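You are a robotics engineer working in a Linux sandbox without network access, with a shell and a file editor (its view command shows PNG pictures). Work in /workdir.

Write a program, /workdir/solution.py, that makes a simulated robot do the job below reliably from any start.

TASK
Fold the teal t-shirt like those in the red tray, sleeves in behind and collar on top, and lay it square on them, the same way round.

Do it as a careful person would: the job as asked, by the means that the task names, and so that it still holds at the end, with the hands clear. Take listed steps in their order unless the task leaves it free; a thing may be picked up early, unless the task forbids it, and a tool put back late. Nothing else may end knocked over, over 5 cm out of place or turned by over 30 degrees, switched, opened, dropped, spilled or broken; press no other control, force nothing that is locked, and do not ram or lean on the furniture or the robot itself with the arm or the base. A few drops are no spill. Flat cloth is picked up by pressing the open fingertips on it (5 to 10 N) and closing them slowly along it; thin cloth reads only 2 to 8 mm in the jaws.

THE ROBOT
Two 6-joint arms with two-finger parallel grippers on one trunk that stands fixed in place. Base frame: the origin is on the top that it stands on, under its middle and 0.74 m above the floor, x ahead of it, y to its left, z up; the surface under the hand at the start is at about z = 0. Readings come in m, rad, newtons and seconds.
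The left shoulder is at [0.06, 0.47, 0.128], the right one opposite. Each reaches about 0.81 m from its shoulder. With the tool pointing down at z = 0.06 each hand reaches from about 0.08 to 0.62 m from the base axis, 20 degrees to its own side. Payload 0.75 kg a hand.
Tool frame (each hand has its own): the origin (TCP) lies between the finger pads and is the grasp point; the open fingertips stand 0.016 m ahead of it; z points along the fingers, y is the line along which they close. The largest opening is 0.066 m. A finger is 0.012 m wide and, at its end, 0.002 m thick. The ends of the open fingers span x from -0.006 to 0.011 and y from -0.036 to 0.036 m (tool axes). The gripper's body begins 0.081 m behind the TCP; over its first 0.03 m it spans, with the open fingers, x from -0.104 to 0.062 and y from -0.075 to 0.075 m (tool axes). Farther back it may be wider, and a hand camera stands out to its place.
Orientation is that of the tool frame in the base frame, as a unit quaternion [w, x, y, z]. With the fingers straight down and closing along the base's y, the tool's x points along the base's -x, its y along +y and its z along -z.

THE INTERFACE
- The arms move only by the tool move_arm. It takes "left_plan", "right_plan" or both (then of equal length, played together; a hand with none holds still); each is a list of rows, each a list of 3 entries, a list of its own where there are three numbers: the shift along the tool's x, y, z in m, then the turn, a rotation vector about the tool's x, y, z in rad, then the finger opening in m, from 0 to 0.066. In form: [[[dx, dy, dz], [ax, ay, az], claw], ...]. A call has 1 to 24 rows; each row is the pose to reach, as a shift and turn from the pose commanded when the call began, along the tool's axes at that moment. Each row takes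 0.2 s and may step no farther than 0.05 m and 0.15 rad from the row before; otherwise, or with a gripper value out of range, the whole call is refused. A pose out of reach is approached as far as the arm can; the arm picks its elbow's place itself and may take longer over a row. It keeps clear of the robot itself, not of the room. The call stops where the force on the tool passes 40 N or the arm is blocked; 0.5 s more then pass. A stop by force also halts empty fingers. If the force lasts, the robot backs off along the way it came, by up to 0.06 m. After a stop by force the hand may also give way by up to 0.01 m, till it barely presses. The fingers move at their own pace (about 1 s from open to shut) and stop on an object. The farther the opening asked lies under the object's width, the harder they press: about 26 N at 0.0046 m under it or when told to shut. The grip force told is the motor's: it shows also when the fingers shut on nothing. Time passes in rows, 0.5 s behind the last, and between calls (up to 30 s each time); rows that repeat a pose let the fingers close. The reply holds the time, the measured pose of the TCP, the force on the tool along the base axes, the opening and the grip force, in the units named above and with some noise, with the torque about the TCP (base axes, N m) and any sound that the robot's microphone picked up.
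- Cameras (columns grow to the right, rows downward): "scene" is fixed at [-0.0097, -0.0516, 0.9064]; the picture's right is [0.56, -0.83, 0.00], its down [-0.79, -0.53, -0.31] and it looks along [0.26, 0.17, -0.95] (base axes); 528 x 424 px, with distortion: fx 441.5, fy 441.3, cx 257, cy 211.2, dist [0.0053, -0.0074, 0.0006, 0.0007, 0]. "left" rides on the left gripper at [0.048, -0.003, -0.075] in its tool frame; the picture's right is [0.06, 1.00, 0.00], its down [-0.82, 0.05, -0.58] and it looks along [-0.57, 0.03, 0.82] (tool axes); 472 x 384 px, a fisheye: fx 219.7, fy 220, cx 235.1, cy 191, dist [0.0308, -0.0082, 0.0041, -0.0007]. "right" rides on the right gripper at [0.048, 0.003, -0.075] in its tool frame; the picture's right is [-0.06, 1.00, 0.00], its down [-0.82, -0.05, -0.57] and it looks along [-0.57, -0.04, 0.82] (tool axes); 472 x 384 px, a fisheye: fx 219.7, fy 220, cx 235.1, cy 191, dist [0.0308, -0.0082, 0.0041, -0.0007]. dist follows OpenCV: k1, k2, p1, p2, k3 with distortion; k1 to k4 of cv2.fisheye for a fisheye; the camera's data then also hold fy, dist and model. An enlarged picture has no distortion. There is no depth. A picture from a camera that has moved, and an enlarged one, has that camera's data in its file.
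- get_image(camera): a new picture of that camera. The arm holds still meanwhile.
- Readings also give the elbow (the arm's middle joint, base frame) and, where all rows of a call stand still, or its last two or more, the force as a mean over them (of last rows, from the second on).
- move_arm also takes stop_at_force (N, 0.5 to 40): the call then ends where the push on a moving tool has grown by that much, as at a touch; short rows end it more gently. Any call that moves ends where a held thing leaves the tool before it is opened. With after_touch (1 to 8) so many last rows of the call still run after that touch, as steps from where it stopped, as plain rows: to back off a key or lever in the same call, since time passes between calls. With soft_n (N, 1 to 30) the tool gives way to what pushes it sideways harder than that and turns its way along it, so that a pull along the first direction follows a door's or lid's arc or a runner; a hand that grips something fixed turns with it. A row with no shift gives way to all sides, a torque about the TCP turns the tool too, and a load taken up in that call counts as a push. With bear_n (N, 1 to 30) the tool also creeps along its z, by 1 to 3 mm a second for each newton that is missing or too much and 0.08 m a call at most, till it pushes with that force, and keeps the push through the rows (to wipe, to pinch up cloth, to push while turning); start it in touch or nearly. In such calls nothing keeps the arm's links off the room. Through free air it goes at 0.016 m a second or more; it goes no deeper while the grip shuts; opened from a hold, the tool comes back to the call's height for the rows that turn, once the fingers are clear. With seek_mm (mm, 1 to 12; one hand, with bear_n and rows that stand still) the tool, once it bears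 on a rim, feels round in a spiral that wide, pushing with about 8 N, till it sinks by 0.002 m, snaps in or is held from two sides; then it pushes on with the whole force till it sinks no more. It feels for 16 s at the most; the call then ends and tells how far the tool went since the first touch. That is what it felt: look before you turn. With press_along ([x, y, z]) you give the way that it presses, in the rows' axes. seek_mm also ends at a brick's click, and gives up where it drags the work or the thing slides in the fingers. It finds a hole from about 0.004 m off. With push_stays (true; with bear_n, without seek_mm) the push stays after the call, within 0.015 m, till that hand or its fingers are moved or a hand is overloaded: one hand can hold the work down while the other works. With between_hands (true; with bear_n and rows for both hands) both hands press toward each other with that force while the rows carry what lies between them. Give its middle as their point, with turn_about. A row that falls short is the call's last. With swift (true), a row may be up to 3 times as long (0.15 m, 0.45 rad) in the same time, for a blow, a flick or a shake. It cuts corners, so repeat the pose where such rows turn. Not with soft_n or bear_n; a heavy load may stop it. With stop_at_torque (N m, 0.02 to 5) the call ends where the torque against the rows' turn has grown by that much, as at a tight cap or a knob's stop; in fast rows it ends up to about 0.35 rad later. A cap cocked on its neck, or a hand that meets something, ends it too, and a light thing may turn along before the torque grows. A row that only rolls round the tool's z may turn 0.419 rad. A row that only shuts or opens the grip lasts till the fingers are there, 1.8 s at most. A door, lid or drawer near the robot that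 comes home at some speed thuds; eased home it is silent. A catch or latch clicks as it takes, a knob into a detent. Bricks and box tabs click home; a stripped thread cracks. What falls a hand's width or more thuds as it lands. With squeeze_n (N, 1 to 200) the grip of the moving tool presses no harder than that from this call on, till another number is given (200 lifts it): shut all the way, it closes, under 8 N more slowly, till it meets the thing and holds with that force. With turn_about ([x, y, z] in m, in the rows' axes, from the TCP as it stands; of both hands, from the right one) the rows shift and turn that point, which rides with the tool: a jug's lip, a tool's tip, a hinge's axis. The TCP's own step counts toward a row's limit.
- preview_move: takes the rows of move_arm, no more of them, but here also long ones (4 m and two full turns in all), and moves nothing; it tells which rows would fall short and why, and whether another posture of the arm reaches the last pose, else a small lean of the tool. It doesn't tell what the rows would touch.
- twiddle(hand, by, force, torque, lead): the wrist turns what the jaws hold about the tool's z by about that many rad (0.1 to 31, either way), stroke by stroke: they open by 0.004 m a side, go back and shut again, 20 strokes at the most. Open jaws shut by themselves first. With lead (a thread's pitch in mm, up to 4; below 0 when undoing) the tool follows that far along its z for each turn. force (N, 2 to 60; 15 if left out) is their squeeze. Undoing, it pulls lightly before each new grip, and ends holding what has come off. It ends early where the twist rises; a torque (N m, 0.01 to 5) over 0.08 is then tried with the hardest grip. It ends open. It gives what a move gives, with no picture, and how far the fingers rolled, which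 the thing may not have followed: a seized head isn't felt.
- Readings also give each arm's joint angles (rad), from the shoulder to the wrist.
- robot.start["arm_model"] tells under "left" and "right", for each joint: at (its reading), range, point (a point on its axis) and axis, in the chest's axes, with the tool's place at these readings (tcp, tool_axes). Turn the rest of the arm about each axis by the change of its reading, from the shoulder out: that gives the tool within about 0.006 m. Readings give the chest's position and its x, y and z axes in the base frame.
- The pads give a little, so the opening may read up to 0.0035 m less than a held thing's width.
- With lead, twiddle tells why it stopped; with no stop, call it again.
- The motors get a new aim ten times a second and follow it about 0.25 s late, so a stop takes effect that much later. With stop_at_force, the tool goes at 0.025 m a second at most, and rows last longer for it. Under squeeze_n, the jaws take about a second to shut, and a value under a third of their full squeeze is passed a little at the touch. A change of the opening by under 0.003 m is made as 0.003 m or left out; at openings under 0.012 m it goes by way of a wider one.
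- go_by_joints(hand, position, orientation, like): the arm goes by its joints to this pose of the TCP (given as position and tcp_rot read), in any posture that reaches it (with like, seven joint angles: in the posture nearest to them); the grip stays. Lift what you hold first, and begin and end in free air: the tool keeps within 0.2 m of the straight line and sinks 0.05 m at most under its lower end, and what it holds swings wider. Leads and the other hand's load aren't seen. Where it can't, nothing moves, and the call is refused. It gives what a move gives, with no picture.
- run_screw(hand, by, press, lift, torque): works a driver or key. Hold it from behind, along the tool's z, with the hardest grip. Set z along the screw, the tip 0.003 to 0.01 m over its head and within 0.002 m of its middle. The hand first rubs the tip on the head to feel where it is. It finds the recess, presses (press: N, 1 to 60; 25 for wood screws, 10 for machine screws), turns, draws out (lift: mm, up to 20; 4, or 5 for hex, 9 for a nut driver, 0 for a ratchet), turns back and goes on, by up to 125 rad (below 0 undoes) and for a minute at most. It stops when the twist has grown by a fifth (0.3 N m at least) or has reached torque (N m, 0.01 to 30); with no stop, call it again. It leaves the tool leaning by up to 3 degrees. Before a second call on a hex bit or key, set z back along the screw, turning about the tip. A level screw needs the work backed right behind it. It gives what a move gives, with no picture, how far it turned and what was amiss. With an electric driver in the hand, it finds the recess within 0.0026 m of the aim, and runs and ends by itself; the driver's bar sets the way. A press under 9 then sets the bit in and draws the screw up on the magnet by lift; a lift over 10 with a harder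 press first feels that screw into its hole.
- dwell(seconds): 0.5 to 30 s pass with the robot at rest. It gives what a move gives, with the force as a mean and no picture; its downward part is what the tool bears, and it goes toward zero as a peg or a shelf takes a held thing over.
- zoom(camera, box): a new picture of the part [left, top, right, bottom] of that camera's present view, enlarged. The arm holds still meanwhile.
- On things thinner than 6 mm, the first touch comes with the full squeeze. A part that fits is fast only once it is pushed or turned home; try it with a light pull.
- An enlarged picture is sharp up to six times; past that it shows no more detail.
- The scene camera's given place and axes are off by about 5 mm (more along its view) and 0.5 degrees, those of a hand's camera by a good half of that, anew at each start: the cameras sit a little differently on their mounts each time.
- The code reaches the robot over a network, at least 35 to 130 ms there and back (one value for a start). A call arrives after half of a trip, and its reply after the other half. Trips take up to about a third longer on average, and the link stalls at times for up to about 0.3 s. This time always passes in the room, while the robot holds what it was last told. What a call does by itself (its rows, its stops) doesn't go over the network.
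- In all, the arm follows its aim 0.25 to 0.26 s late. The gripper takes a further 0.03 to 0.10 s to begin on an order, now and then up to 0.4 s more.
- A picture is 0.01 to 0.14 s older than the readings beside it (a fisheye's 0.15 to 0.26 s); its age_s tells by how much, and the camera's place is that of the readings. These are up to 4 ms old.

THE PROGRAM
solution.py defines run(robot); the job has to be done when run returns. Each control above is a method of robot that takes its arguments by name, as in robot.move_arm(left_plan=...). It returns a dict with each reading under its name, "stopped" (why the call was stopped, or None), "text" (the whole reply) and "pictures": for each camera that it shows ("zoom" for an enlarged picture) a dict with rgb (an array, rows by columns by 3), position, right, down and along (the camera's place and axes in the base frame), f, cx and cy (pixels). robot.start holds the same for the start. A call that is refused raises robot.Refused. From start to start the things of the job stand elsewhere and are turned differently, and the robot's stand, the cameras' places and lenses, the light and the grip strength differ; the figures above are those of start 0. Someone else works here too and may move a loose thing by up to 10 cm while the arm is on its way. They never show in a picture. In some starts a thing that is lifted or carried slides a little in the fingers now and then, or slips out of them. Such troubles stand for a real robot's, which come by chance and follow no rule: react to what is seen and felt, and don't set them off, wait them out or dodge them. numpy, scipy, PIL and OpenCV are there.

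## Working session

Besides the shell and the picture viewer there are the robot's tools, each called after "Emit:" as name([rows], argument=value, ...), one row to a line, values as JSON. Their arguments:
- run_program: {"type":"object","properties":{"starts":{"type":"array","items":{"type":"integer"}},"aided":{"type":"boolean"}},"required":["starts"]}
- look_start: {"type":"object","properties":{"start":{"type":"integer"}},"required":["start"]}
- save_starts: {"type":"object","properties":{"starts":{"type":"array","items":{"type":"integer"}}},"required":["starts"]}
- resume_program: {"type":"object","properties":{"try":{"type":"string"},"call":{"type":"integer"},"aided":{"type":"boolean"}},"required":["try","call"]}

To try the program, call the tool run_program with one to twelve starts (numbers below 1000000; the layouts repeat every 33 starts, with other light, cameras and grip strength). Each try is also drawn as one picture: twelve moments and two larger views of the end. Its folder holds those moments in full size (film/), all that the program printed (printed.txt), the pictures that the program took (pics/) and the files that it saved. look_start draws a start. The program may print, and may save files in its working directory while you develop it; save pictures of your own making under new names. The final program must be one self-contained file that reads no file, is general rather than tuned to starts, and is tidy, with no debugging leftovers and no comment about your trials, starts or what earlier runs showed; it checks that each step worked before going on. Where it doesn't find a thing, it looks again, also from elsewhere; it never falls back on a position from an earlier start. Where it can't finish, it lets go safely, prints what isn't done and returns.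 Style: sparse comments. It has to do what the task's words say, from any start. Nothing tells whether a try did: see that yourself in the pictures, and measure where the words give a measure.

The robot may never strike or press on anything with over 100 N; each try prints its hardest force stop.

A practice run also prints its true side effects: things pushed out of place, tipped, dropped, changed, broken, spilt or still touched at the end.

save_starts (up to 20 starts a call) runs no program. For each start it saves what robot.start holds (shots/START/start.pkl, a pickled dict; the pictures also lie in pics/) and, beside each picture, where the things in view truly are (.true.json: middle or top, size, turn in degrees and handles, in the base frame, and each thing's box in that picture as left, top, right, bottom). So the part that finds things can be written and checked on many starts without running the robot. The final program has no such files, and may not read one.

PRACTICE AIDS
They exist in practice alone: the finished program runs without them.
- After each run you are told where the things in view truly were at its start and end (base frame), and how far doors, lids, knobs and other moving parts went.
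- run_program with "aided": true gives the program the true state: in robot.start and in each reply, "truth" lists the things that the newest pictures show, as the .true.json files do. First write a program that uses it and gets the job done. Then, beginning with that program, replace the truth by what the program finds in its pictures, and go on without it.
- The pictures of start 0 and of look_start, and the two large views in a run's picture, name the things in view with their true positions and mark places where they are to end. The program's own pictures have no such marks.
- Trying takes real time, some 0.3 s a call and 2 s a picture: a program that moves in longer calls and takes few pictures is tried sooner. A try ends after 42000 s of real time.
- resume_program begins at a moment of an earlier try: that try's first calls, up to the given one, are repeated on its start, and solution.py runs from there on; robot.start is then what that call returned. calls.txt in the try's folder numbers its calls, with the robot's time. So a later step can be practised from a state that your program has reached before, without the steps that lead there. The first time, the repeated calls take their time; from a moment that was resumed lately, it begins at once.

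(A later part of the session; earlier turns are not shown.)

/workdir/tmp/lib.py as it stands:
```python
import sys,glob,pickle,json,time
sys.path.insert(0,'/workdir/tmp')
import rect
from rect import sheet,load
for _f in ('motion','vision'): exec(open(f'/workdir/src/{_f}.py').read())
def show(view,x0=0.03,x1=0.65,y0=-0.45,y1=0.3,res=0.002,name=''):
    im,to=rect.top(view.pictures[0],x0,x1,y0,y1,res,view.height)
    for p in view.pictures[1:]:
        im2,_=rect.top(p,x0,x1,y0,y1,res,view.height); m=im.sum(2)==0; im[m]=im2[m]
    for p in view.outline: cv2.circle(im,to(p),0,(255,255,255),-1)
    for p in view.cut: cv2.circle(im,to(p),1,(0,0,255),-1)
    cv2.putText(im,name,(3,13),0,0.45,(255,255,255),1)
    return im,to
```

```bash
cd /workdir; rm -f tmp/v.png; python3 tmp/judge.py '020_start304,020_start305,020_start309,020_start312' all; for s in 304 305 309 312; do echo == $s; grep -E '^LOOK|^flat|MISSED|SETB|FAULT|GAVE|steer|edges|pull|drag' runs/020_start$s/log.txt | cut -c1-190; done
```

```text
020_start304 edges(mm out) L,R,fold,collar [ 2 13 -8 13] minrect [198 237] core [193 217] turn 3 out 16 fill 0.89 top 0.086 centre [ 3 -5] neck [ -8 108] yellow [-3  1]
020_start304 edges(mm out) L,R,fold,collar [  2  14 -13   5] minrect [206 219] core [197 205] turn 0 out 14 fill 0.9 top 0.086 centre [ 4 -4] neck [ -7 110] yellow [-2 -2]
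020_start305 edges(mm out) L,R,fold,collar [27 35  3  9] minrect [231 234] core [218 215] turn -11 out 14 fill 0.85 top 0.081 centre [ 3 -6] neck [-12 111] yellow [-3  2]
020_start305 edges(mm out) L,R,fold,collar [26 34  1 13] minrect [234 235] core [220 219] turn -9 out 12 fill 0.86 top 0.081 centre [ 4 -4] neck [-17 115] yellow [ 2 -8]
020_start309 edges(mm out) L,R,fold,collar [12 33  3  1] minrect [224 237] core [211 218] turn -8 out 18 fill 0.84 top 0.081 centre [ 15 -11] neck [ 11 106] yellow [-3  3]
020_start309 edges(mm out) L,R,fold,collar [-7 33  2  1] minrect [173 261] core [139 245] turn -36 out 30 fill 0.71 top 0.081 centre [ 15 -11] neck [ 11 107] yellow [-3  3]
020_start312 edges(mm out) L,R,fold,collar [  3  18 -19   6] minrect [209 216] core [201 161] turn -2 out 45 fill 0.76 top 0.091 centre [ 9 -4] neck [ 23 111] yellow [-11   2]
020_start312 edges(mm out) L,R,fold,collar [  7  30 -12  -5] minrect [214 217] core [194 189] turn 6 out 22 fill 0.73 top 0.089 centre [ 8 -3] neck [ 21 115] yellow [-7 -6]
== 304
LOOK s 0.0302 1 hem 0.0 ['heaped'] {'top_z': 0.111, 'lies_open': 0.21}
LOOK s 0.0938 1 hem 0.9555432 ['heaped', 'spread'] {'top_z': 0.036, 'lies_open': 0.63}
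flat 0.15357643 sun 0.0 [0.214 0.088] 0.027377057106926454
LOOK s 0.1377 1 hem 0.96814936 ['heaped', 'spread', 'laid'] {'top_z': 0.033, 'lies_open': 0.91}
flat 0.0034303565 sun 0.0016567851 [0.09  0.081] -0.01770531893814484
LOOK s 0.081 1 hem 0.732725 ['heaped', 'spread', 'laid', 'turned over'] {'top_z': 0.048, 'lies_open': 0.54}
flat 0.15401715 sun 0.0 [ 0.319 -0.06 ] 1.5149238541864596
LOOK s 0.1303 1 hem 0.97162026 ['heaped', 'spread', 'laid', 'turned over', 'laid'] {'top_z': 0.033, 'lies_open': 0.87}
flat 0.036732364 sun 0.0 [0.09  0.082] -0.018595299632711542
LOOK s 0.1305 1 hem 0.9836996 ['heaped', 'spread', 'laid', 'turned over', 'laid', 'laid'] {'top_z': 0.028, 'lies_open': 0.85}
flat 0.03212169 sun 0.0 [0.087 0.084] -0.0006409524154845546
LOOK s 0.1327 2 hem 0.98055714 ['heaped', 'spread', 'laid', 'turned over', 'laid', 'laid', 'laid'] {'top_z': 0.031, 'lies_open': 0.87}
flat 0.028223015 sun 0.0 [0.083 0.084] -0.016384140517999628
LOOK s 0.0816 1 hem 0.64663506 ['heaped', 'spread', 'laid', 'turned over', 'laid', 'laid', 'laid', 'spread'] {'top_z': 0.036, 'lies_open': 0.54}
LOOK s 0.0886 1 hem 0.81725186 ['heaped', 'spread', 'laid', 'turned over', 'laid', 'laid', 'laid', 'spread', 'spread'] {'top_z': 0.042, 'lies_open': 0.59}
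flat 0.14338897 sun 0.0 [0.214 0.127] -0.3508245850416348
LOOK s 0.1365 1 hem 0.96098584 ['heaped', 'spread', 'laid', 'turned over', 'laid', 'laid', 'laid', 'spread', 'spread', 'laid'] {'top_z': 0.033, 'lies_open': 0.92}
flat 0.007154818 sun 0.0 [0.09  0.084] 0.002729626896232967
  edges 1 [0.155 0.155 0.157 0.159 0.196 0.192 0.182]
  edges -1 [0.156 0.158 0.158 0.156 0.19  0.182 0.148]
  pull 1 [0.155 0.06 ] [0.045 0.06 ] [0.051 0.064] True
  pull -1 [0.158 0.06 ] [-0.042  0.06 ] [-0.045  0.062] True
LOOK f 0.1058 1 {'top_z': 0.032, 'lies_open': 0.71}
  edges 1 [0.092 0.089 0.094 0.116 0.17  0.177 0.153]
  edges -1 [0.087 0.092 0.097 0.123 0.191 0.168 0.116]
  pull 1 [0.17 0.29] [0.03 0.3 ] [0.035 0.3  ] True
  pull -1 [0.189 0.259] [-0.011  0.269] [-0.011  0.271] True
LOOK f 0.0759 1 {'top_z': 0.036, 'lies_open': 0.52}
  edges 1 [0.091 0.093 0.097 0.095 0.085 0.088 0.094]
  edges -1 [0.09  0.094 0.094 0.093 0.088 0.091 0.082]
drag tops [0.421 0.41 ] gap 0.13572253366487388 panel [-0.004  0.113] 0.005128160174234342
LOOK folded 0.0417 1 bundle [0.267 0.087] 2.8 [0.189 0.221] 0.008 -0.016 0.0041 {'top_z': 0.046, 'lies_open': 0.28}
SETBACK the tray could not be slid into place 537.1 None
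LOOK s 0.042 1 hem 0.59038574 ['heaped'] {'top_z': 0.046, 'lies_open': 0.28}
LOOK s 0.0641 1 hem 0.6219238 ['heaped', 'spread'] {'top_z': 0.051, 'lies_open': 0.44}
LOOK s 0.087 1 hem 0.70085025 ['heaped', 'spread', 'spread'] {'top_z': 0.054, 'lies_open': 0.57}
flat 0.058916207 sun 0.0 [ 0.327 -0.09 ] 1.2896801644717883
LOOK s 0.1268 1 hem 0.9335395 ['heaped', 'spread', 'spread', 'laid'] {'top_z': 0.035, 'lies_open': 0.84}
flat 0.0078884885 sun 0.0014211328 [0.087 0.09 ] 0.008290961257522409
LOOK s 0.0734 1 hem 0.7966362 ['heaped', 'spread', 'spread', 'laid', 'turned over'] {'top_z': 0.058, 'lies_open': 0.5}
flat 0.18109655 sun 0.0 [ 0.322 -0.065] -4.736922991506561
LOOK s 0.1155 2 hem 0.7977834 ['heaped', 'spread', 'spread', 'laid', 'turned over', 'laid'] {'top_z': 0.036, 'lies_open': 0.75}
flat 0.05091982 sun 0.0 [0.084 0.092] -0.001044950310482905
LOOK s 0.1171 1 hem 0.7587414 ['heaped', 'spread', 'spread', 'laid', 'turned over', 'laid', 'laid'] {'top_z': 0.037, 'lies_open': 0.77}
flat 0.057737596 sun 0.0 [0.088 0.078] -0.019450633851472197
LOOK s 0.1242 2 hem 0.8165526 ['heaped', 'spread', 'spread', 'laid', 'turned over', 'laid', 'laid', 'laid'] {'top_z': 0.049, 'lies_open': 0.82}
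flat 0.033969395 sun 0.0 [0.078 0.067] 0.025227718842720386
LOOK s 0.0809 1 hem 0.56391644 ['heaped', 'spread', 'spread', 'laid', 'turned over', 'laid', 'laid', 'laid', 'spread'] {'top_z': 0.039, 'lies_open': 0.54}
LOOK s 0.102 1 hem 0.9065657 ['heaped', 'spread', 'spread', 'laid', 'turned over', 'laid', 'laid', 'laid', 'spread', 'spread'] {'top_z': 0.043, 'lies_open': 0.68}
flat 0.12127365 sun 0.0 [0.178 0.074] 0.02831743065694898
LOOK s 0.1381 2 hem 0.97036046 ['heaped', 'spread', 'spread', 'laid', 'turned over', 'laid', 'laid', 'laid', 'spread', 'spread', 'laid'] {'top_z': 0.039, 'lies_open': 0.9}
flat 0.0051444783 sun 0.0 [0.085 0.086] -0.01608673651746903
  edges 1 [0.152 0.156 0.159 0.16  0.19  0.189 0.164]
  edges -1 [0.156 0.157 0.158 0.157 0.173 0.196 0.168]
  pull 1 [0.156 0.06 ] [0.044 0.06 ] [0.05  0.062] True
  pull -1 [0.157 0.06 ] [-0.043  0.06 ] [-0.044  0.061] True
LOOK f 0.1008 2 {'top_z': 0.036, 'lies_open': 0.68}
  edges 1 [0.083 0.089 0.099 0.114 0.177 0.174 0.152]
  edges -1 [0.088 0.088 0.092 0.112 0.184 0.169 0.127]
  pull 1 [0.179 0.295] [0.021 0.305] [0.024 0.303] True
  pull -1 [0.184 0.289] [-0.016  0.299] [-0.017  0.299] True
LOOK f 0.0771 2 {'top_z': 0.042, 'lies_open': 0.53}
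  edges 1 [0.083 0.089 0.098 0.103 0.101 0.098 0.094]
  edges -1 [0.089 0.089 0.093 0.096 0.087 0.087 0.083]
drag tops [0.424 0.417] gap 0.143062151024124 panel [-0.001  0.118] 0.02819765243822303
LOOK folded 0.0418 1 bundle [0.268 0.088] -3.9 [0.192 0.216] 0.012 -0.022 0.0051 {'top_z': 0.043, 'lies_open': 0.29}
LOOK bundle 0.0418 1 {'top_z': 0.043, 'lies_open': 0.29}
  steer -0.08 [ 0.004 -0.001] -2.3 share 0.59
  steer -0.098 [0.002 0.001] -0.0 share 0.54
LOOK pile 0.0411 1 INSPECT [-0.     0.005] 3.5 [0.19  0.215] off 0.016 out 0.014 {'top_z': 0.086, 'lies_open': 0.28}
== 305
LOOK s 0.0288 1 hem 0.0 ['heaped'] {'top_z': 0.111, 'lies_open': 0.2}
MISSED an arm was stopped on its way to the cloth
LOOK s 0.0288 1 hem 0.0 ['heaped'] {'top_z': 0.111, 'lies_open': 0.2}
MISSED an arm was stopped on its way to the cloth
LOOK s 0.0288 1 hem 0.0 ['heaped'] {'top_z': 0.111, 'lies_open': 0.2}
LOOK s 0.0406 1 hem 0.6332491 ['heaped', 'heaped'] {'top_z': 0.072, 'lies_open': 0.29}
LOOK s 0.0904 2 hem 0.9388124 ['heaped', 'heaped', 'spread'] {'top_z': 0.043, 'lies_open': 0.59}
flat 0.15344694 sun 0.0 [ 0.205 -0.05 ] -0.0865825103453322
LOOK s 0.1429 3 hem 0.9641145 ['heaped', 'heaped', 'spread', 'laid'] {'top_z': 0.028, 'lies_open': 0.93}
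flat 0.005773339 sun 0.002384664 [ 0.089 -0.092] 0.00602528720486167
LOOK s 0.0838 2 hem 0.6500217 ['heaped', 'heaped', 'spread', 'laid', 'turned over'] {'top_z': 0.04, 'lies_open': 0.56}
LOOK s 0.1012 1 hem 0.64274776 ['heaped', 'heaped', 'spread', 'laid', 'turned over', 'spread'] {'top_z': 0.034, 'lies_open': 0.67}
LOOK s 0.1021 2 hem 0.87583876 ['heaped', 'heaped', 'spread', 'laid', 'turned over', 'spread', 'spread'] {'top_z': 0.036, 'lies_open': 0.68}
flat 0.124128714 sun 0.0 [ 0.178 -0.108] 0.08091847689635379
LOOK s 0.136 3 hem 0.9183493 ['heaped', 'heaped', 'spread', 'laid', 'turned over', 'spread', 'spread', 'laid'] {'top_z': 0.029, 'lies_open': 0.9}
flat 0.008319498 sun 0.0023030352 [ 0.089 -0.087] 0.027832689822117413
LOOK s 0.0871 2 hem 0.7405704 ['heaped', 'heaped', 'spread', 'laid', 'turned over', 'spread', 'spread', 'laid', 'turned over'] {'top_z': 0.05, 'lies_open': 0.59}
flat 0.1441737 sun 0.0 [0.32  0.048] -1.6291084137314227
LOOK s 0.1297 3 hem 0.9345044 ['heaped', 'heaped', 'spread', 'laid', 'turned over', 'spread', 'spread', 'laid', 'turned over', 'laid'] {'top_z': 0.028, 'lies_open': 0.86}
flat 0.029490326 sun 0.0 [ 0.074 -0.094] -0.029944175963458722
SETBACK the shirt could not be laid flat 269.2 None
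LOOK s 0.1273 3 hem 0.93921405 ['heaped'] {'top_z': 0.029, 'lies_open': 0.85}
flat 0.032900278 sun 0.0 [ 0.086 -0.088] -0.0033743361791437453
LOOK s 0.1296 2 hem 0.9634044 ['heaped', 'laid'] {'top_z': 0.032, 'lies_open': 0.85}
flat 0.028711032 sun 0.0 [ 0.088 -0.085] 0.011649812679539935
LOOK s 0.131 2 hem 0.94026136 ['heaped', 'laid', 'laid'] {'top_z': 0.031, 'lies_open': 0.86}
flat 0.026512831 sun 0.0 [ 0.089 -0.083] 0.027333783586015556
LOOK s 0.1368 3 hem 0.9689393 ['heaped', 'laid', 'laid', 'laid'] {'top_z': 0.03, 'lies_open': 0.9}
flat 0.021310339 sun 0.0 [ 0.082 -0.09 ] 0.0158041636991979
LOOK s 0.0922 1 hem 0.5067158 ['heaped', 'laid', 'laid', 'laid', 'spread'] {'top_z': 0.031, 'lies_open': 0.61}
LOOK s 0.0989 2 hem 0.85072446 ['heaped', 'laid', 'laid', 'laid', 'spread', 'spread'] {'top_z': 0.032, 'lies_open': 0.66}
flat 0.13021643 sun 0.0 [ 0.189 -0.067] -0.05601869340280934
LOOK s 0.1382 3 hem 0.89539045 ['heaped', 'laid', 'laid', 'laid', 'spread', 'spread', 'laid'] {'top_z': 0.034, 'lies_open': 0.89}
flat 0.005095077 sun 0.0 [ 0.061 -0.109] 0.16264202114729354
  edges 1 [0.149 0.159 0.159 0.162 0.2   0.192 0.166]
  edges -1 [0.153 0.16  0.16  0.159 0.195 0.194 0.162]
  pull 1 [0.159 0.06 ] [0.041 0.06 ] [0.046 0.059] True
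  pull -1 [0.16 0.06] [-0.04  0.06] [-0.047  0.06 ] True
LOOK f 0.1016 3 {'top_z': 0.036, 'lies_open': 0.68}
  edges 1 [0.08  0.096 0.098 0.106 0.173 0.177 0.127]
  edges -1 [0.091 0.089 0.092 0.117 0.187 0.17  0.122]
  pull 1 [0.173 0.282] [0.027 0.292] [0.033 0.292] True
  pull -1 [0.192 0.27 ] [-0.008  0.28 ] [-0.013  0.274] True
LOOK f 0.0782 2 {'top_z': 0.04, 'lies_open': 0.53}
  edges 1 [0.08  0.099 0.1   0.106 0.103 0.102 0.095]
  edges -1 [0.094 0.09  0.09  0.1   0.089 0.094 0.097]
drag tops [0.411 0.402] gap 0.1463797914092443 panel [0.    0.115] 0.0
LOOK folded 0.0456 2 bundle [ 0.231 -0.09 ] 11.8 [0.214 0.215] 0.011 -0.017 0.0052 {'top_z': 0.04, 'lies_open': 0.31}
LOOK bundle 0.0456 2 {'top_z': 0.04, 'lies_open': 0.31}
  steer -0.08 [-0.003 -0.007] 1.3 share 0.4
  steer -0.098 [-0.006 -0.002] 1.6 share 0.38
LOOK pile 0.0453 1 INSPECT [-0.001  0.007] -8.6 [0.216 0.212] off 0.03 out 0.013 {'top_z': 0.081, 'lies_open': 0.32}
FAULT pile
SETBACK injected pile 577.0 None
GAVE UP Traceback (most recent call last):
== 309
LOOK s 0.0284 1 hem 0.0 ['heaped'] {'top_z': 0.111, 'lies_open': 0.2}
FAULT slip1
SETBACK injected slip1 35.1 None
LOOK s 0.04 1 hem 0.6035062 ['heaped'] {'top_z': 0.052, 'lies_open': 0.27}
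LOOK s 0.1143 1 hem 0.83451563 ['heaped', 'spread'] {'top_z': 0.038, 'lies_open': 0.75}
flat 0.06307961 sun 0.0 [ 0.149 -0.098] -0.05427319359445532
LOOK s 0.139 1 hem 0.85083425 ['heaped', 'spread', 'laid'] {'top_z': 0.035, 'lies_open': 0.91}
flat 0.005505499 sun 0.0 [ 0.087 -0.079] 0.014198613132779769
  edges 1 [0.144 0.15  0.155 0.162 0.184 0.182 0.162]
  edges -1 [0.151 0.152 0.156 0.156 0.215 0.203 0.172]
  pull 1 [0.15 0.06] [0.05 0.06] [0.053 0.063] True
  pull -1 [0.152 0.06 ] [-0.048  0.06 ] [-0.052  0.062] True
LOOK f 0.1056 1 {'top_z': 0.035, 'lies_open': 0.71}
  edges 1 [0.091 0.096 0.102 0.111 0.174 0.154 0.14 ]
  edges -1 [0.086 0.098 0.095 0.112 0.216 0.182 0.142]
  pull 1 [0.177 0.282] [0.023 0.292] [0.027 0.293] True
  pull -1 [0.2   0.269] [-0.     0.279] [-0.003  0.279] True
LOOK f 0.0843 1 {'top_z': 0.04, 'lies_open': 0.56}
  edges 1 [0.089 0.095 0.104 0.113 0.116 0.115 0.109]
  edges -1 [0.086 0.102 0.097 0.098 0.091 0.088 0.094]
drag tops [0.423 0.417] gap 0.14698190300907976 panel [-0.003  0.126] -0.041002647445327334
LOOK folded 0.0472 1 bundle [ 0.277 -0.082] 1.0 [0.209 0.226] 0.011 -0.016 0.0048 {'top_z': 0.05, 'lies_open': 0.31}
LOOK bundle 0.0473 1 {'top_z': 0.05, 'lies_open': 0.31}
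  steer -0.08 [-0.011 -0.013] 1.8 share 0.36
  steer -0.098 [-0.004 -0.008] 2.7 share 0.37
LOOK pile 0.0461 2 INSPECT [ 0.005 -0.003] -5.5 [0.213 0.216] off 0.027 out 0.015 {'top_z': 0.081, 'lies_open': 0.31}
== 312
LOOK s 0.0294 1 hem 0.0 ['heaped'] {'top_z': 0.111, 'lies_open': 0.21}
LOOK s 0.0911 2 hem 0.9490758 ['heaped', 'spread'] {'top_z': 0.029, 'lies_open': 0.62}
flat 0.15735783 sun 0.0 [0.211 0.086] 0.03327709414378058
LOOK s 0.1406 2 hem 0.96114784 ['heaped', 'spread', 'laid'] {'top_z': 0.031, 'lies_open': 0.92}
flat 0.0066712727 sun 0.0023647735 [0.086 0.081] -0.06502944968096278
LOOK s 0.0789 2 hem 0.65523815 ['heaped', 'spread', 'laid', 'turned over'] {'top_z': 0.054, 'lies_open': 0.54}
LOOK s 0.1004 2 hem 0.6390834 ['heaped', 'spread', 'laid', 'turned over', 'spread'] {'top_z': 0.038, 'lies_open': 0.67}
LOOK s 0.0963 2 hem 0.95165116 ['heaped', 'spread', 'laid', 'turned over', 'spread', 'spread'] {'top_z': 0.035, 'lies_open': 0.64}
flat 0.14151928 sun 0.0 [0.194 0.098] -0.05833122707531367
LOOK s 0.1412 2 hem 0.9479478 ['heaped', 'spread', 'laid', 'turned over', 'spread', 'spread', 'laid'] {'top_z': 0.032, 'lies_open': 0.93}
flat 0.00794831 sun 0.0023838086 [0.088 0.084] -0.05865535545743048
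LOOK s 0.081 2 hem 0.65389514 ['heaped', 'spread', 'laid', 'turned over', 'spread', 'spread', 'laid', 'turned over'] {'top_z': 0.052, 'lies_open': 0.54}
LOOK s 0.0943 2 hem 0.64796686 ['heaped', 'spread', 'laid', 'turned over', 'spread', 'spread', 'laid', 'turned over', 'spread'] {'top_z': 0.041, 'lies_open': 0.63}
LOOK s 0.0974 2 hem 0.9782833 ['heaped', 'spread', 'laid', 'turned over', 'spread', 'spread', 'laid', 'turned over', 'spread', 'spread'] {'top_z': 0.042, 'lies_open': 0.65}
flat 0.1364511 sun 0.0 [0.19  0.108] -0.08060386750719681
LOOK s 0.1417 2 hem 0.98042786 ['heaped', 'spread', 'laid', 'turned over', 'spread', 'spread', 'laid', 'turned over', 'spread', 'spread', 'laid'] {'top_z': 0.028, 'lies_open': 0.93}
flat 0.008635338 sun 0.0023955978 [0.083 0.081] -0.05899886034826487
LOOK s 0.0787 1 hem 0.7188031 ['heaped', 'spread', 'laid', 'turned over', 'spread', 'spread', 'laid', 'turned over', 'spread', 'spread', 'laid', 'turned over'] {'top_z': 0.043, 'lies_open': 
flat 0.16230929 sun 0.0 [ 0.305 -0.063] 1.5009895263153834
SETBACK the shirt could not be laid flat 375.1 None
LOOK s 0.1264 1 hem 0.8022303 ['heaped'] {'top_z': 0.035, 'lies_open': 0.85}
flat 0.031331882 sun 0.0 [0.057 0.065] 0.15605147432331798
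LOOK s 0.139 2 hem 0.8985408 ['heaped', 'laid'] {'top_z': 0.039, 'lies_open': 0.92}
flat 0.0017676217 sun 0.0 [0.068 0.09 ] -0.19187933427924891
  edges 1 [0.151 0.158 0.16  0.159 0.225 0.236 0.166]
  edges -1 [0.149 0.153 0.159 0.16  0.165 0.172 0.156]
  pull 1 [0.158 0.06 ] [0.042 0.06 ] [0.048 0.061] True
  pull -1 [0.153 0.06 ] [-0.047  0.06 ] [-0.05   0.062] True
LOOK f 0.1078 1 {'top_z': 0.034, 'lies_open': 0.73}
  edges 1 [0.092 0.094 0.098 0.112 0.229 0.184 0.142]
  edges -1 [0.095 0.094 0.099 0.118 0.155 0.166 0.143]
  pull 1 [0.212 0.27 ] [-0.012  0.28 ] [-0.009  0.279] True
  pull -1 [0.159 0.3  ] [-0.041  0.31 ] [-0.043  0.31 ] True
LOOK f 0.0789 1 {'top_z': 0.057, 'lies_open': 0.54}
  edges 1 [0.09  0.095 0.101 0.103 0.099 0.098 0.094]
  edges -1 [0.093 0.096 0.095 0.09  0.081 0.085 0.094]
drag tops [0.419 0.412] gap 0.14167328195106857 panel [-0.002  0.116] 0.03332099587824722
LOOK folded 0.0423 1 bundle [0.241 0.053] -9.2 [0.191 0.221] 0.008 -0.017 0.0046 {'top_z': 0.048, 'lies_open': 0.29}
LOOK bundle 0.0423 1 {'top_z': 0.048, 'lies_open': 0.29}
  steer -0.08 [ 0.004 -0.013] 1.1 share 0.47
  steer -0.098 [ 0.002 -0.008] -0.6 share 0.4
LOOK pile 0.042 3 INSPECT [-0.006  0.005] 10.4 [0.198 0.212] off 0.031 out 0.006 {'top_z': 0.091, 'lies_open': 0.29}
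GAVE UP Traceback (most recent call last):
```

View /workdir/tmp/v.png

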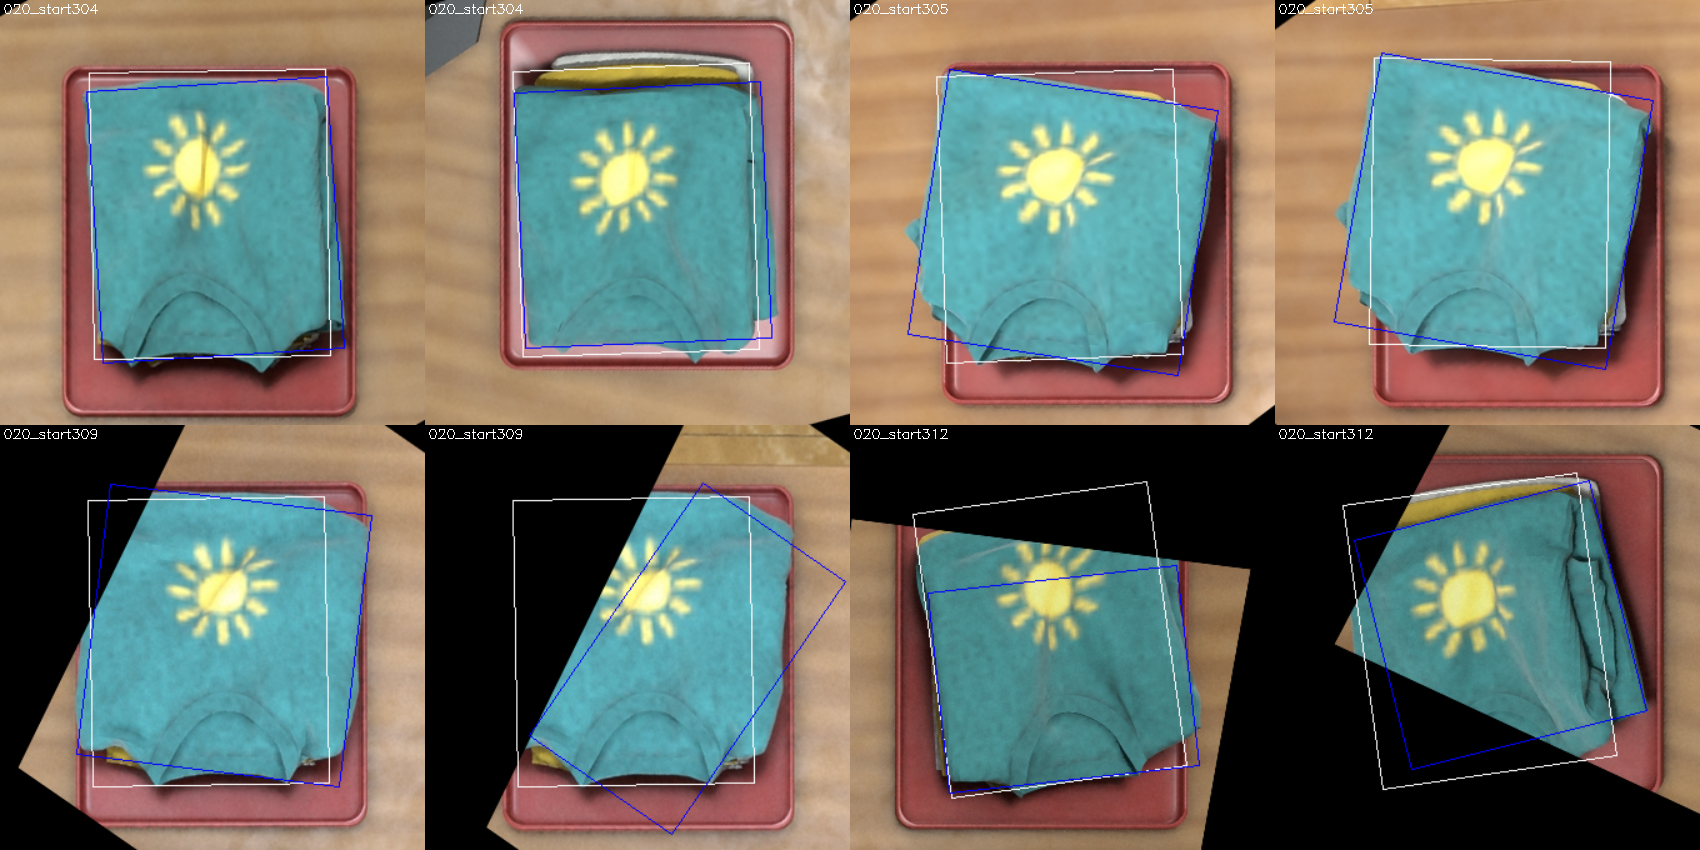

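```bash
cd /workdir; cat tmp/t_steer.py; grep -n -A22 '^LOOK bundle' runs/020_start305/log.txt | grep -v TEXT | cut -c1-220; ls runs/020_start305 | tail -22
```

```text
exec(open('/workdir/tmp/lib.py').read()); log=lambda *a:None
exec(open('/workdir/src/tray.py').read())
ims=[]
for d in sorted(glob.glob('/workdir/runs/'+sys.argv[1])):
    b=glob.glob(f'{d}/r*_Vbundle.pkl')
    if not b: continue
    b=sorted(b)[-1]; c,r=load(b); v=View(c,.012); fr,(w,l)=rectangle(v.outline,0); tr=[t for t in r['truth'] if 'tray' in t['name']][0]
    pile=tray_in(c,Frame(tr['centre'][:2],np.radians(tr['yaw']+90)))
    ims.append(show(v,x0=.1,x1=.55,y0=fr.origin[1]-.17,y1=fr.origin[1]+.17,res=.0013,name=d[-3:])[0])
    n=int(b.split('/')[-1][1:4])
    for lag,f in zip((.053,.018,0),[f for f in sorted(glob.glob(f'{d}/r*_scene.pkl')) if int(f.split('/')[-1][1:4])>n][:3]):
        s=View(load(f)[0],.062); g,share=follow(v,fr,s,Frame(pile.point((0,lag)),pile.turn+np.pi)); q=[pile.local(g.origin)[0],wrap(g.turn-pile.turn,np.pi),pile.local(g.origin)[1]-lag]; y=pile.origin[1]
        im,to=show(s,x0=.1,x1=.55,y0=y-.17,y1=y+.17,res=.0013,name=f'{1000*q[0]:.0f} {np.degrees(q[1]):.1f} u{1000*q[2]:.0f} s{share:.2f}')
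        for p in g.point(fr.local(v.outline))[::2]: cv2.circle(im,to(p),1,(0,255,0),-1)
        cv2.polylines(im,[np.array([to(pile.point(np.array(s)*[.0945,.1145])) for s in([1,1],[1,-1],[-1,-1],[-1,1])])],True,(255,0,255),1); ims.append(im)
sheet(ims,8 if len(ims)>16 else 4,'/workdir/tmp/v.png')
524:LOOK bundle 0.0456 2 {'top_z': 0.04, 'lies_open': 0.31}
525-  pic121 call338 Vbundle
526-  mv338 t=556.8 w=8102 n=12  | l [0.314, 0.007, 0.059] e[0, 8, -3] r2 F[-3, 5, 0] g39.1/0 | r [0.34, -0.141, 0.063] e[-2, -1, 0] r1 F[1, 1, 2] g39.3/0
527-  pic122 call339 left
528-  aim [ 0.315 -0.003] [-0.002  0.006] 0.97 0.92
529-  pic123 call340 right
530-  aim [ 0.341 -0.137] [-0.008  0.018] 0.96 0.84
531-  mv341 t=558.3 w=8139 n=4  | l [0.315, 0.006, 0.026] e[6, -3, 15] r1 F[-1, 2, 16] g39.1/0 | r [0.337, -0.122, 0.025] e[5, 2, 14] r2 F[-2, -5, 22] g40.0/2
532-  mv342 t=561.8 w=8254 n=1  | l [0.308, 0.001, 0.026] e[-1, -7, 14] r2 F[-2, 0, 14] g6.4/17 | r [0.334, -0.117, 0.026] e[2, 8, 14] r2 F[-2, 0, 21] g7.8/15
533-  got [-0.004 -0.005] [0.    0.005]
534-  mv343 t=565.8 w=8370 n=16  | l [0.202, 0.319, 0.156] e[4, 2, 0] r1 F[3, -2, 0] g6.0/14 | r [0.188, 0.187, 0.144] e[-1, -4, -11] r2 F[0, -5, -1] g5.6/17
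535-  mv344 t=568.3 w=8457 n=10  | l [0.409, 0.274, 0.102] e[-3, 3, -4] r2 F[-3, 1, 0] g5.9/14 | r [0.397, 0.142, 0.095] e[-3, -2, -9] r1 F[0, 2, 2] g5.6/16
536-  pic124 call345 scene
537-  steer -0.08 [-0.003 -0.007] 1.3 share 0.4
538-  mv346 t=569.6 w=8511 n=2  | l [0.447, 0.266, 0.089] e[-1, 3, -5] r1 F[-4, 1, -1] g5.9/15 | r [0.428, 0.136, 0.081] e[-5, -1, -9] r2 F[-2, -3, 2] g5.6/16
539-  pic125 call347 scene
540-  steer -0.098 [-0.006 -0.002] 1.6 share 0.38
541-  mv348 t=570.7 w=8559 n=2  | l [0.465, 0.257, 0.082] e[-1, 4, -4] r1 F[-5, 2, 0] g6.0/15 | r [0.434, 0.134, 0.078] e[-15, 7, -5] r2 F[-6, -6, 4] g5.6/16
542-  mv349 t=571.9 w=8599 n=1  | l [0.466, 0.256, 0.083] e[0, 3, -3] r1 F[-5, 1, 0] g30.0/0 | r [0.446, 0.128, 0.077] e[-3, 1, -7] r1 F[3, 5, 5] g29.5/0
543-  mv350 t=572.8 w=8631 n=2  | l [0.467, 0.271, 0.107] e[-1, 1, -16] r3 F[1, 0, -4] g30.0/0 | r [0.438, 0.099, 0.084] e[-2, -1, -27] r3 F[8, 8, 0] g29.5/0
545-  mv351 t=577.0 w=8670 n=18  | l [0.253, 0.48, 0.2] e[3, 0, 0] r1 F[3, -1, 1] g30.0/0 | r [0.251, -0.52, 0.197] e[1, 0, -3] r0 F[3, -1, 1] g29.5/0
546-  pic126 call352 scene
r117_scene.pkl
r118_left.pkl
r119_scene.pkl
r120_right.pkl
r121_Vbundle.pkl
r122_left.pkl
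r123_right.pkl
r124_scene.pkl
r125_scene.pkl
r126_scene.pkl
r127_Vpile.pkl
r128_end.pkl
r129_Zend.pkl
r130_left.pkl
r131_scene.pkl
r132_left.pkl
r133_left.pkl
r134_scene.pkl
r135_left.pkl
r136_end.pkl
r137_Zend.pkl
solution.py
```

```bash
cd /workdir; rm -f tmp/v.png; python3 tmp/t_steer.py '020_*'; for s in 309 312 304; do grep -A18 '^LOOK bundle' runs/020_start$s/log.txt | grep -v -E 'TEXT|pic' | cut -c1-200; done
```

```text
LOOK bundle 0.0473 1 {'top_z': 0.05, 'lies_open': 0.31}
  mv131 t=191.3 w=2448 n=12  | l [0.379, -0.007, 0.062] e[-1, 2, 0] r0 F[-3, 4, 0] g40.6/0 | r [0.382, -0.15, 0.066] e[-3, 1, 4] r0 F[-2, -1, 1] g39.5/0
  aim [ 0.38  -0.012] [0.008 0.   ] 0.96 0.9
  aim [ 0.386 -0.148] [-0.004  0.002] 0.94 0.94
  mv134 t=192.9 w=2479 n=4  | l [0.387, -0.012, 0.028] e[1, -6, 17] r2 F[-2, 3, 12] g40.6/0 | r [0.384, -0.149, 0.022] e[3, 4, 11] r1 F[0, -2, 11] g39.9/1
  mv135 t=195.7 w=2567 n=1  | l [0.385, -0.014, 0.027] e[-1, -8, 16] r2 F[-3, 3, 11] g7.3/19 | r [0.382, -0.145, 0.022] e[2, 8, 11] r2 F[-2, 0, 9] g3.8/15
  got [-0.003 -0.005] [0.001 0.004]
  mv136 t=199.3 w=2664 n=15  | l [0.185, 0.283, 0.157] e[0, 0, 1] r1 F[2, -2, 0] g5.3/14 | r [0.186, 0.148, 0.152] e[0, -2, -4] r1 F[-2, -8, -2] g3.5/15
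  mv137 t=201.7 w=2733 n=9  | l [0.393, 0.254, 0.106] e[-7, 0, 0] r1 F[-4, 2, 1] g5.3/14 | r [0.395, 0.117, 0.106] e[-4, -1, 1] r1 F[-2, 0, 1] g3.5/15
  steer -0.08 [-0.011 -0.013] 1.8 share 0.36
  mv139 t=203.0 w=2783 n=3  | l [0.432, 0.241, 0.094] e[-5, -1, 1] r1 F[-4, 1, 1] g5.3/14 | r [0.429, 0.105, 0.09] e[-3, -1, -2] r1 F[-5, -6, 0] g3.5/15
  steer -0.098 [-0.004 -0.008] 2.7 share 0.37
  mv141 t=204.2 w=2835 n=2  | l [0.452, 0.234, 0.087] e[-4, 0, 1] r1 F[-4, 1, -1] g5.3/14 | r [0.444, 0.098, 0.082] e[-3, 0, -3] r1 F[-5, -6, 0] g3.5/16
  mv142 t=205.3 w=2876 n=1  | l [0.453, 0.234, 0.088] e[-3, 0, 1] r1 F[-3, 3, 0] g30.4/0 | r [0.446, 0.098, 0.082] e[-1, 0, -3] r1 F[-6, -6, 0] g29.7/0
LOOK bundle 0.0423 1 {'top_z': 0.048, 'lies_open': 0.29}
  mv304 t=512.5 w=6867 n=13  | l [0.353, 0.109, 0.062] e[-1, 2, 0] r1 F[-2, 4, 0] g40.0/0 | r [0.326, -0.035, 0.065] e[-2, -2, 3] r0 F[-4, -4, 1] g39.1/0
  aim [0.353 0.103] [0.006 0.01 ] 0.97 0.96
  aim [ 0.328 -0.03 ] [0.004 0.002] 0.95 0.9
  mv307 t=514.3 w=6896 n=4  | l [0.36, 0.113, 0.028] e[3, -6, 17] r2 F[-2, 3, 19] g40.6/2 | r [0.33, -0.029, 0.025] e[1, 5, 14] r1 F[-2, -2, 10] g39.4/1
  mv308 t=518.0 w=7089 n=1  | l [0.358, 0.109, 0.028] e[1, -10, 17] r2 F[-2, 0, 17] g6.0/16 | r [0.329, -0.026, 0.026] e[0, 8, 14] r2 F[0, 2, 10] g6.5/15
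  got [-0.001 -0.008] [-0.002  0.005]
  mv309 t=521.7 w=7211 n=15  | l [0.189, -0.188, 0.149] e[3, 2, -6] r1 F[-2, 8, -1] g4.5/15 | r [0.178, -0.332, 0.156] e[2, 0, 0] r1 F[2, 2, 0] g5.0/15
  mv310 t=524.2 w=7289 n=9  | l [0.397, -0.171, 0.098] e[0, 1, -5] r1 F[-5, 6, 1] g4.5/14 | r [0.387, -0.316, 0.107] e[-4, 2, 1] r1 F[-3, -1, 0] g5.0/14
  steer -0.08 [ 0.004 -0.013] 1.1 share 0.47
  mv312 t=525.5 w=7337 n=2  | l [0.434, -0.171, 0.09] e[2, -1, 2] r0 F[0, -1, 2] g4.3/15 | r [0.42, -0.317, 0.094] e[-5, 1, 0] r1 F[-4, 0, 0] g5.0/15
  steer -0.098 [ 0.002 -0.008] -0.6 share 0.4
  mv314 t=526.6 w=7408 n=1  | l [0.444, -0.172, 0.08] e[-6, -3, 0] r1 F[-6, 6, 4] g4.5/15 | r [0.44, -0.315, 0.086] e[-4, 2, 0] r1 F[-5, -1, 0] g5.1/14
  mv315 t=528.3 w=7483 n=1  | l [0.453, -0.168, 0.081] e[4, 1, 2] r0 F[-1, 2, 3] g30.1/0 | r [0.44, -0.315, 0.086] e[-3, 2, 0] r1 F[1, 0, 0] g30.1/0
LOOK bundle 0.0418 1 {'top_z': 0.043, 'lies_open': 0.29}
  mv581 t=886.4 w=10597 n=13  | l [0.371, 0.155, 0.065] e[-3, 3, 3] r1 F[1, 2, 1] g39.8/0 | r [0.36, 0.004, 0.054] e[-4, -7, -8] r2 F[-5, -5, 1] g39.6/0
  aim [0.374 0.149] [-0.004  0.004] 0.94 0.95
  aim [0.364 0.013] [-0.01   0.002] 0.93 0.83
  mv584 t=887.8 w=10627 n=4  | l [0.369, 0.154, 0.027] e[2, -5, 15] r1 F[-1, 3, 17] g40.3/1 | r [0.356, 0.012, 0.026] e[4, 3, 15] r2 F[0, -3, 17] g39.8/0
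  mv585 t=890.8 w=10711 n=1  | l [0.367, 0.15, 0.026] e[0, -8, 15] r2 F[-3, 1, 16] g9.2/13 | r [0.353, 0.016, 0.024] e[1, 7, 13] r2 F[0, 2, 15] g3.3/28
  got [-0.003 -0.006] [-0.001  0.004]
  mv586 t=894.5 w=10849 n=15  | l [0.193, -0.157, 0.153] e[-3, 2, -3] r1 F[-2, 9, -2] g7.0/15 | r [0.187, -0.296, 0.152] e[1, 1, -4] r1 F[2, 3, 1] g3.3/17
  mv587 t=896.9 w=10987 n=9  | l [0.403, -0.139, 0.102] e[-4, 1, -2] r1 F[0, 0, 2] g6.8/14 | r [0.395, -0.285, 0.102] e[-5, -3, -4] r1 F[-4, -2, 0] g3.5/18
  steer -0.08 [ 0.004 -0.001] -2.3 share 0.59
  mv589 t=897.9 w=11078 n=2  | l [0.436, -0.134, 0.087] e[-4, 1, -3] r1 F[-2, 3, 1] g6.8/15 | r [0.433, -0.279, 0.088] e[-5, -1, -5] r1 F[-4, -1, -1] g3.5/17
  steer -0.098 [0.002 0.001] -0.0 share 0.54
  mv591 t=898.8 w=11145 n=1  | l [0.452, -0.134, 0.081] e[-6, 0, -2] r1 F[-2, 2, 1] g6.8/14 | r [0.45, -0.278, 0.08] e[-6, -1, -6] r1 F[-5, -1, -1] g3.5/17
  mv592 t=900.4 w=11263 n=1  | l [0.454, -0.133, 0.08] e[-3, 0, -2] r1 F[2, -2, 2] g29.9/0 | r [0.45, -0.278, 0.08] e[-6, -1, -6] r1 F[-1, 0, 0] g30.4/0
```

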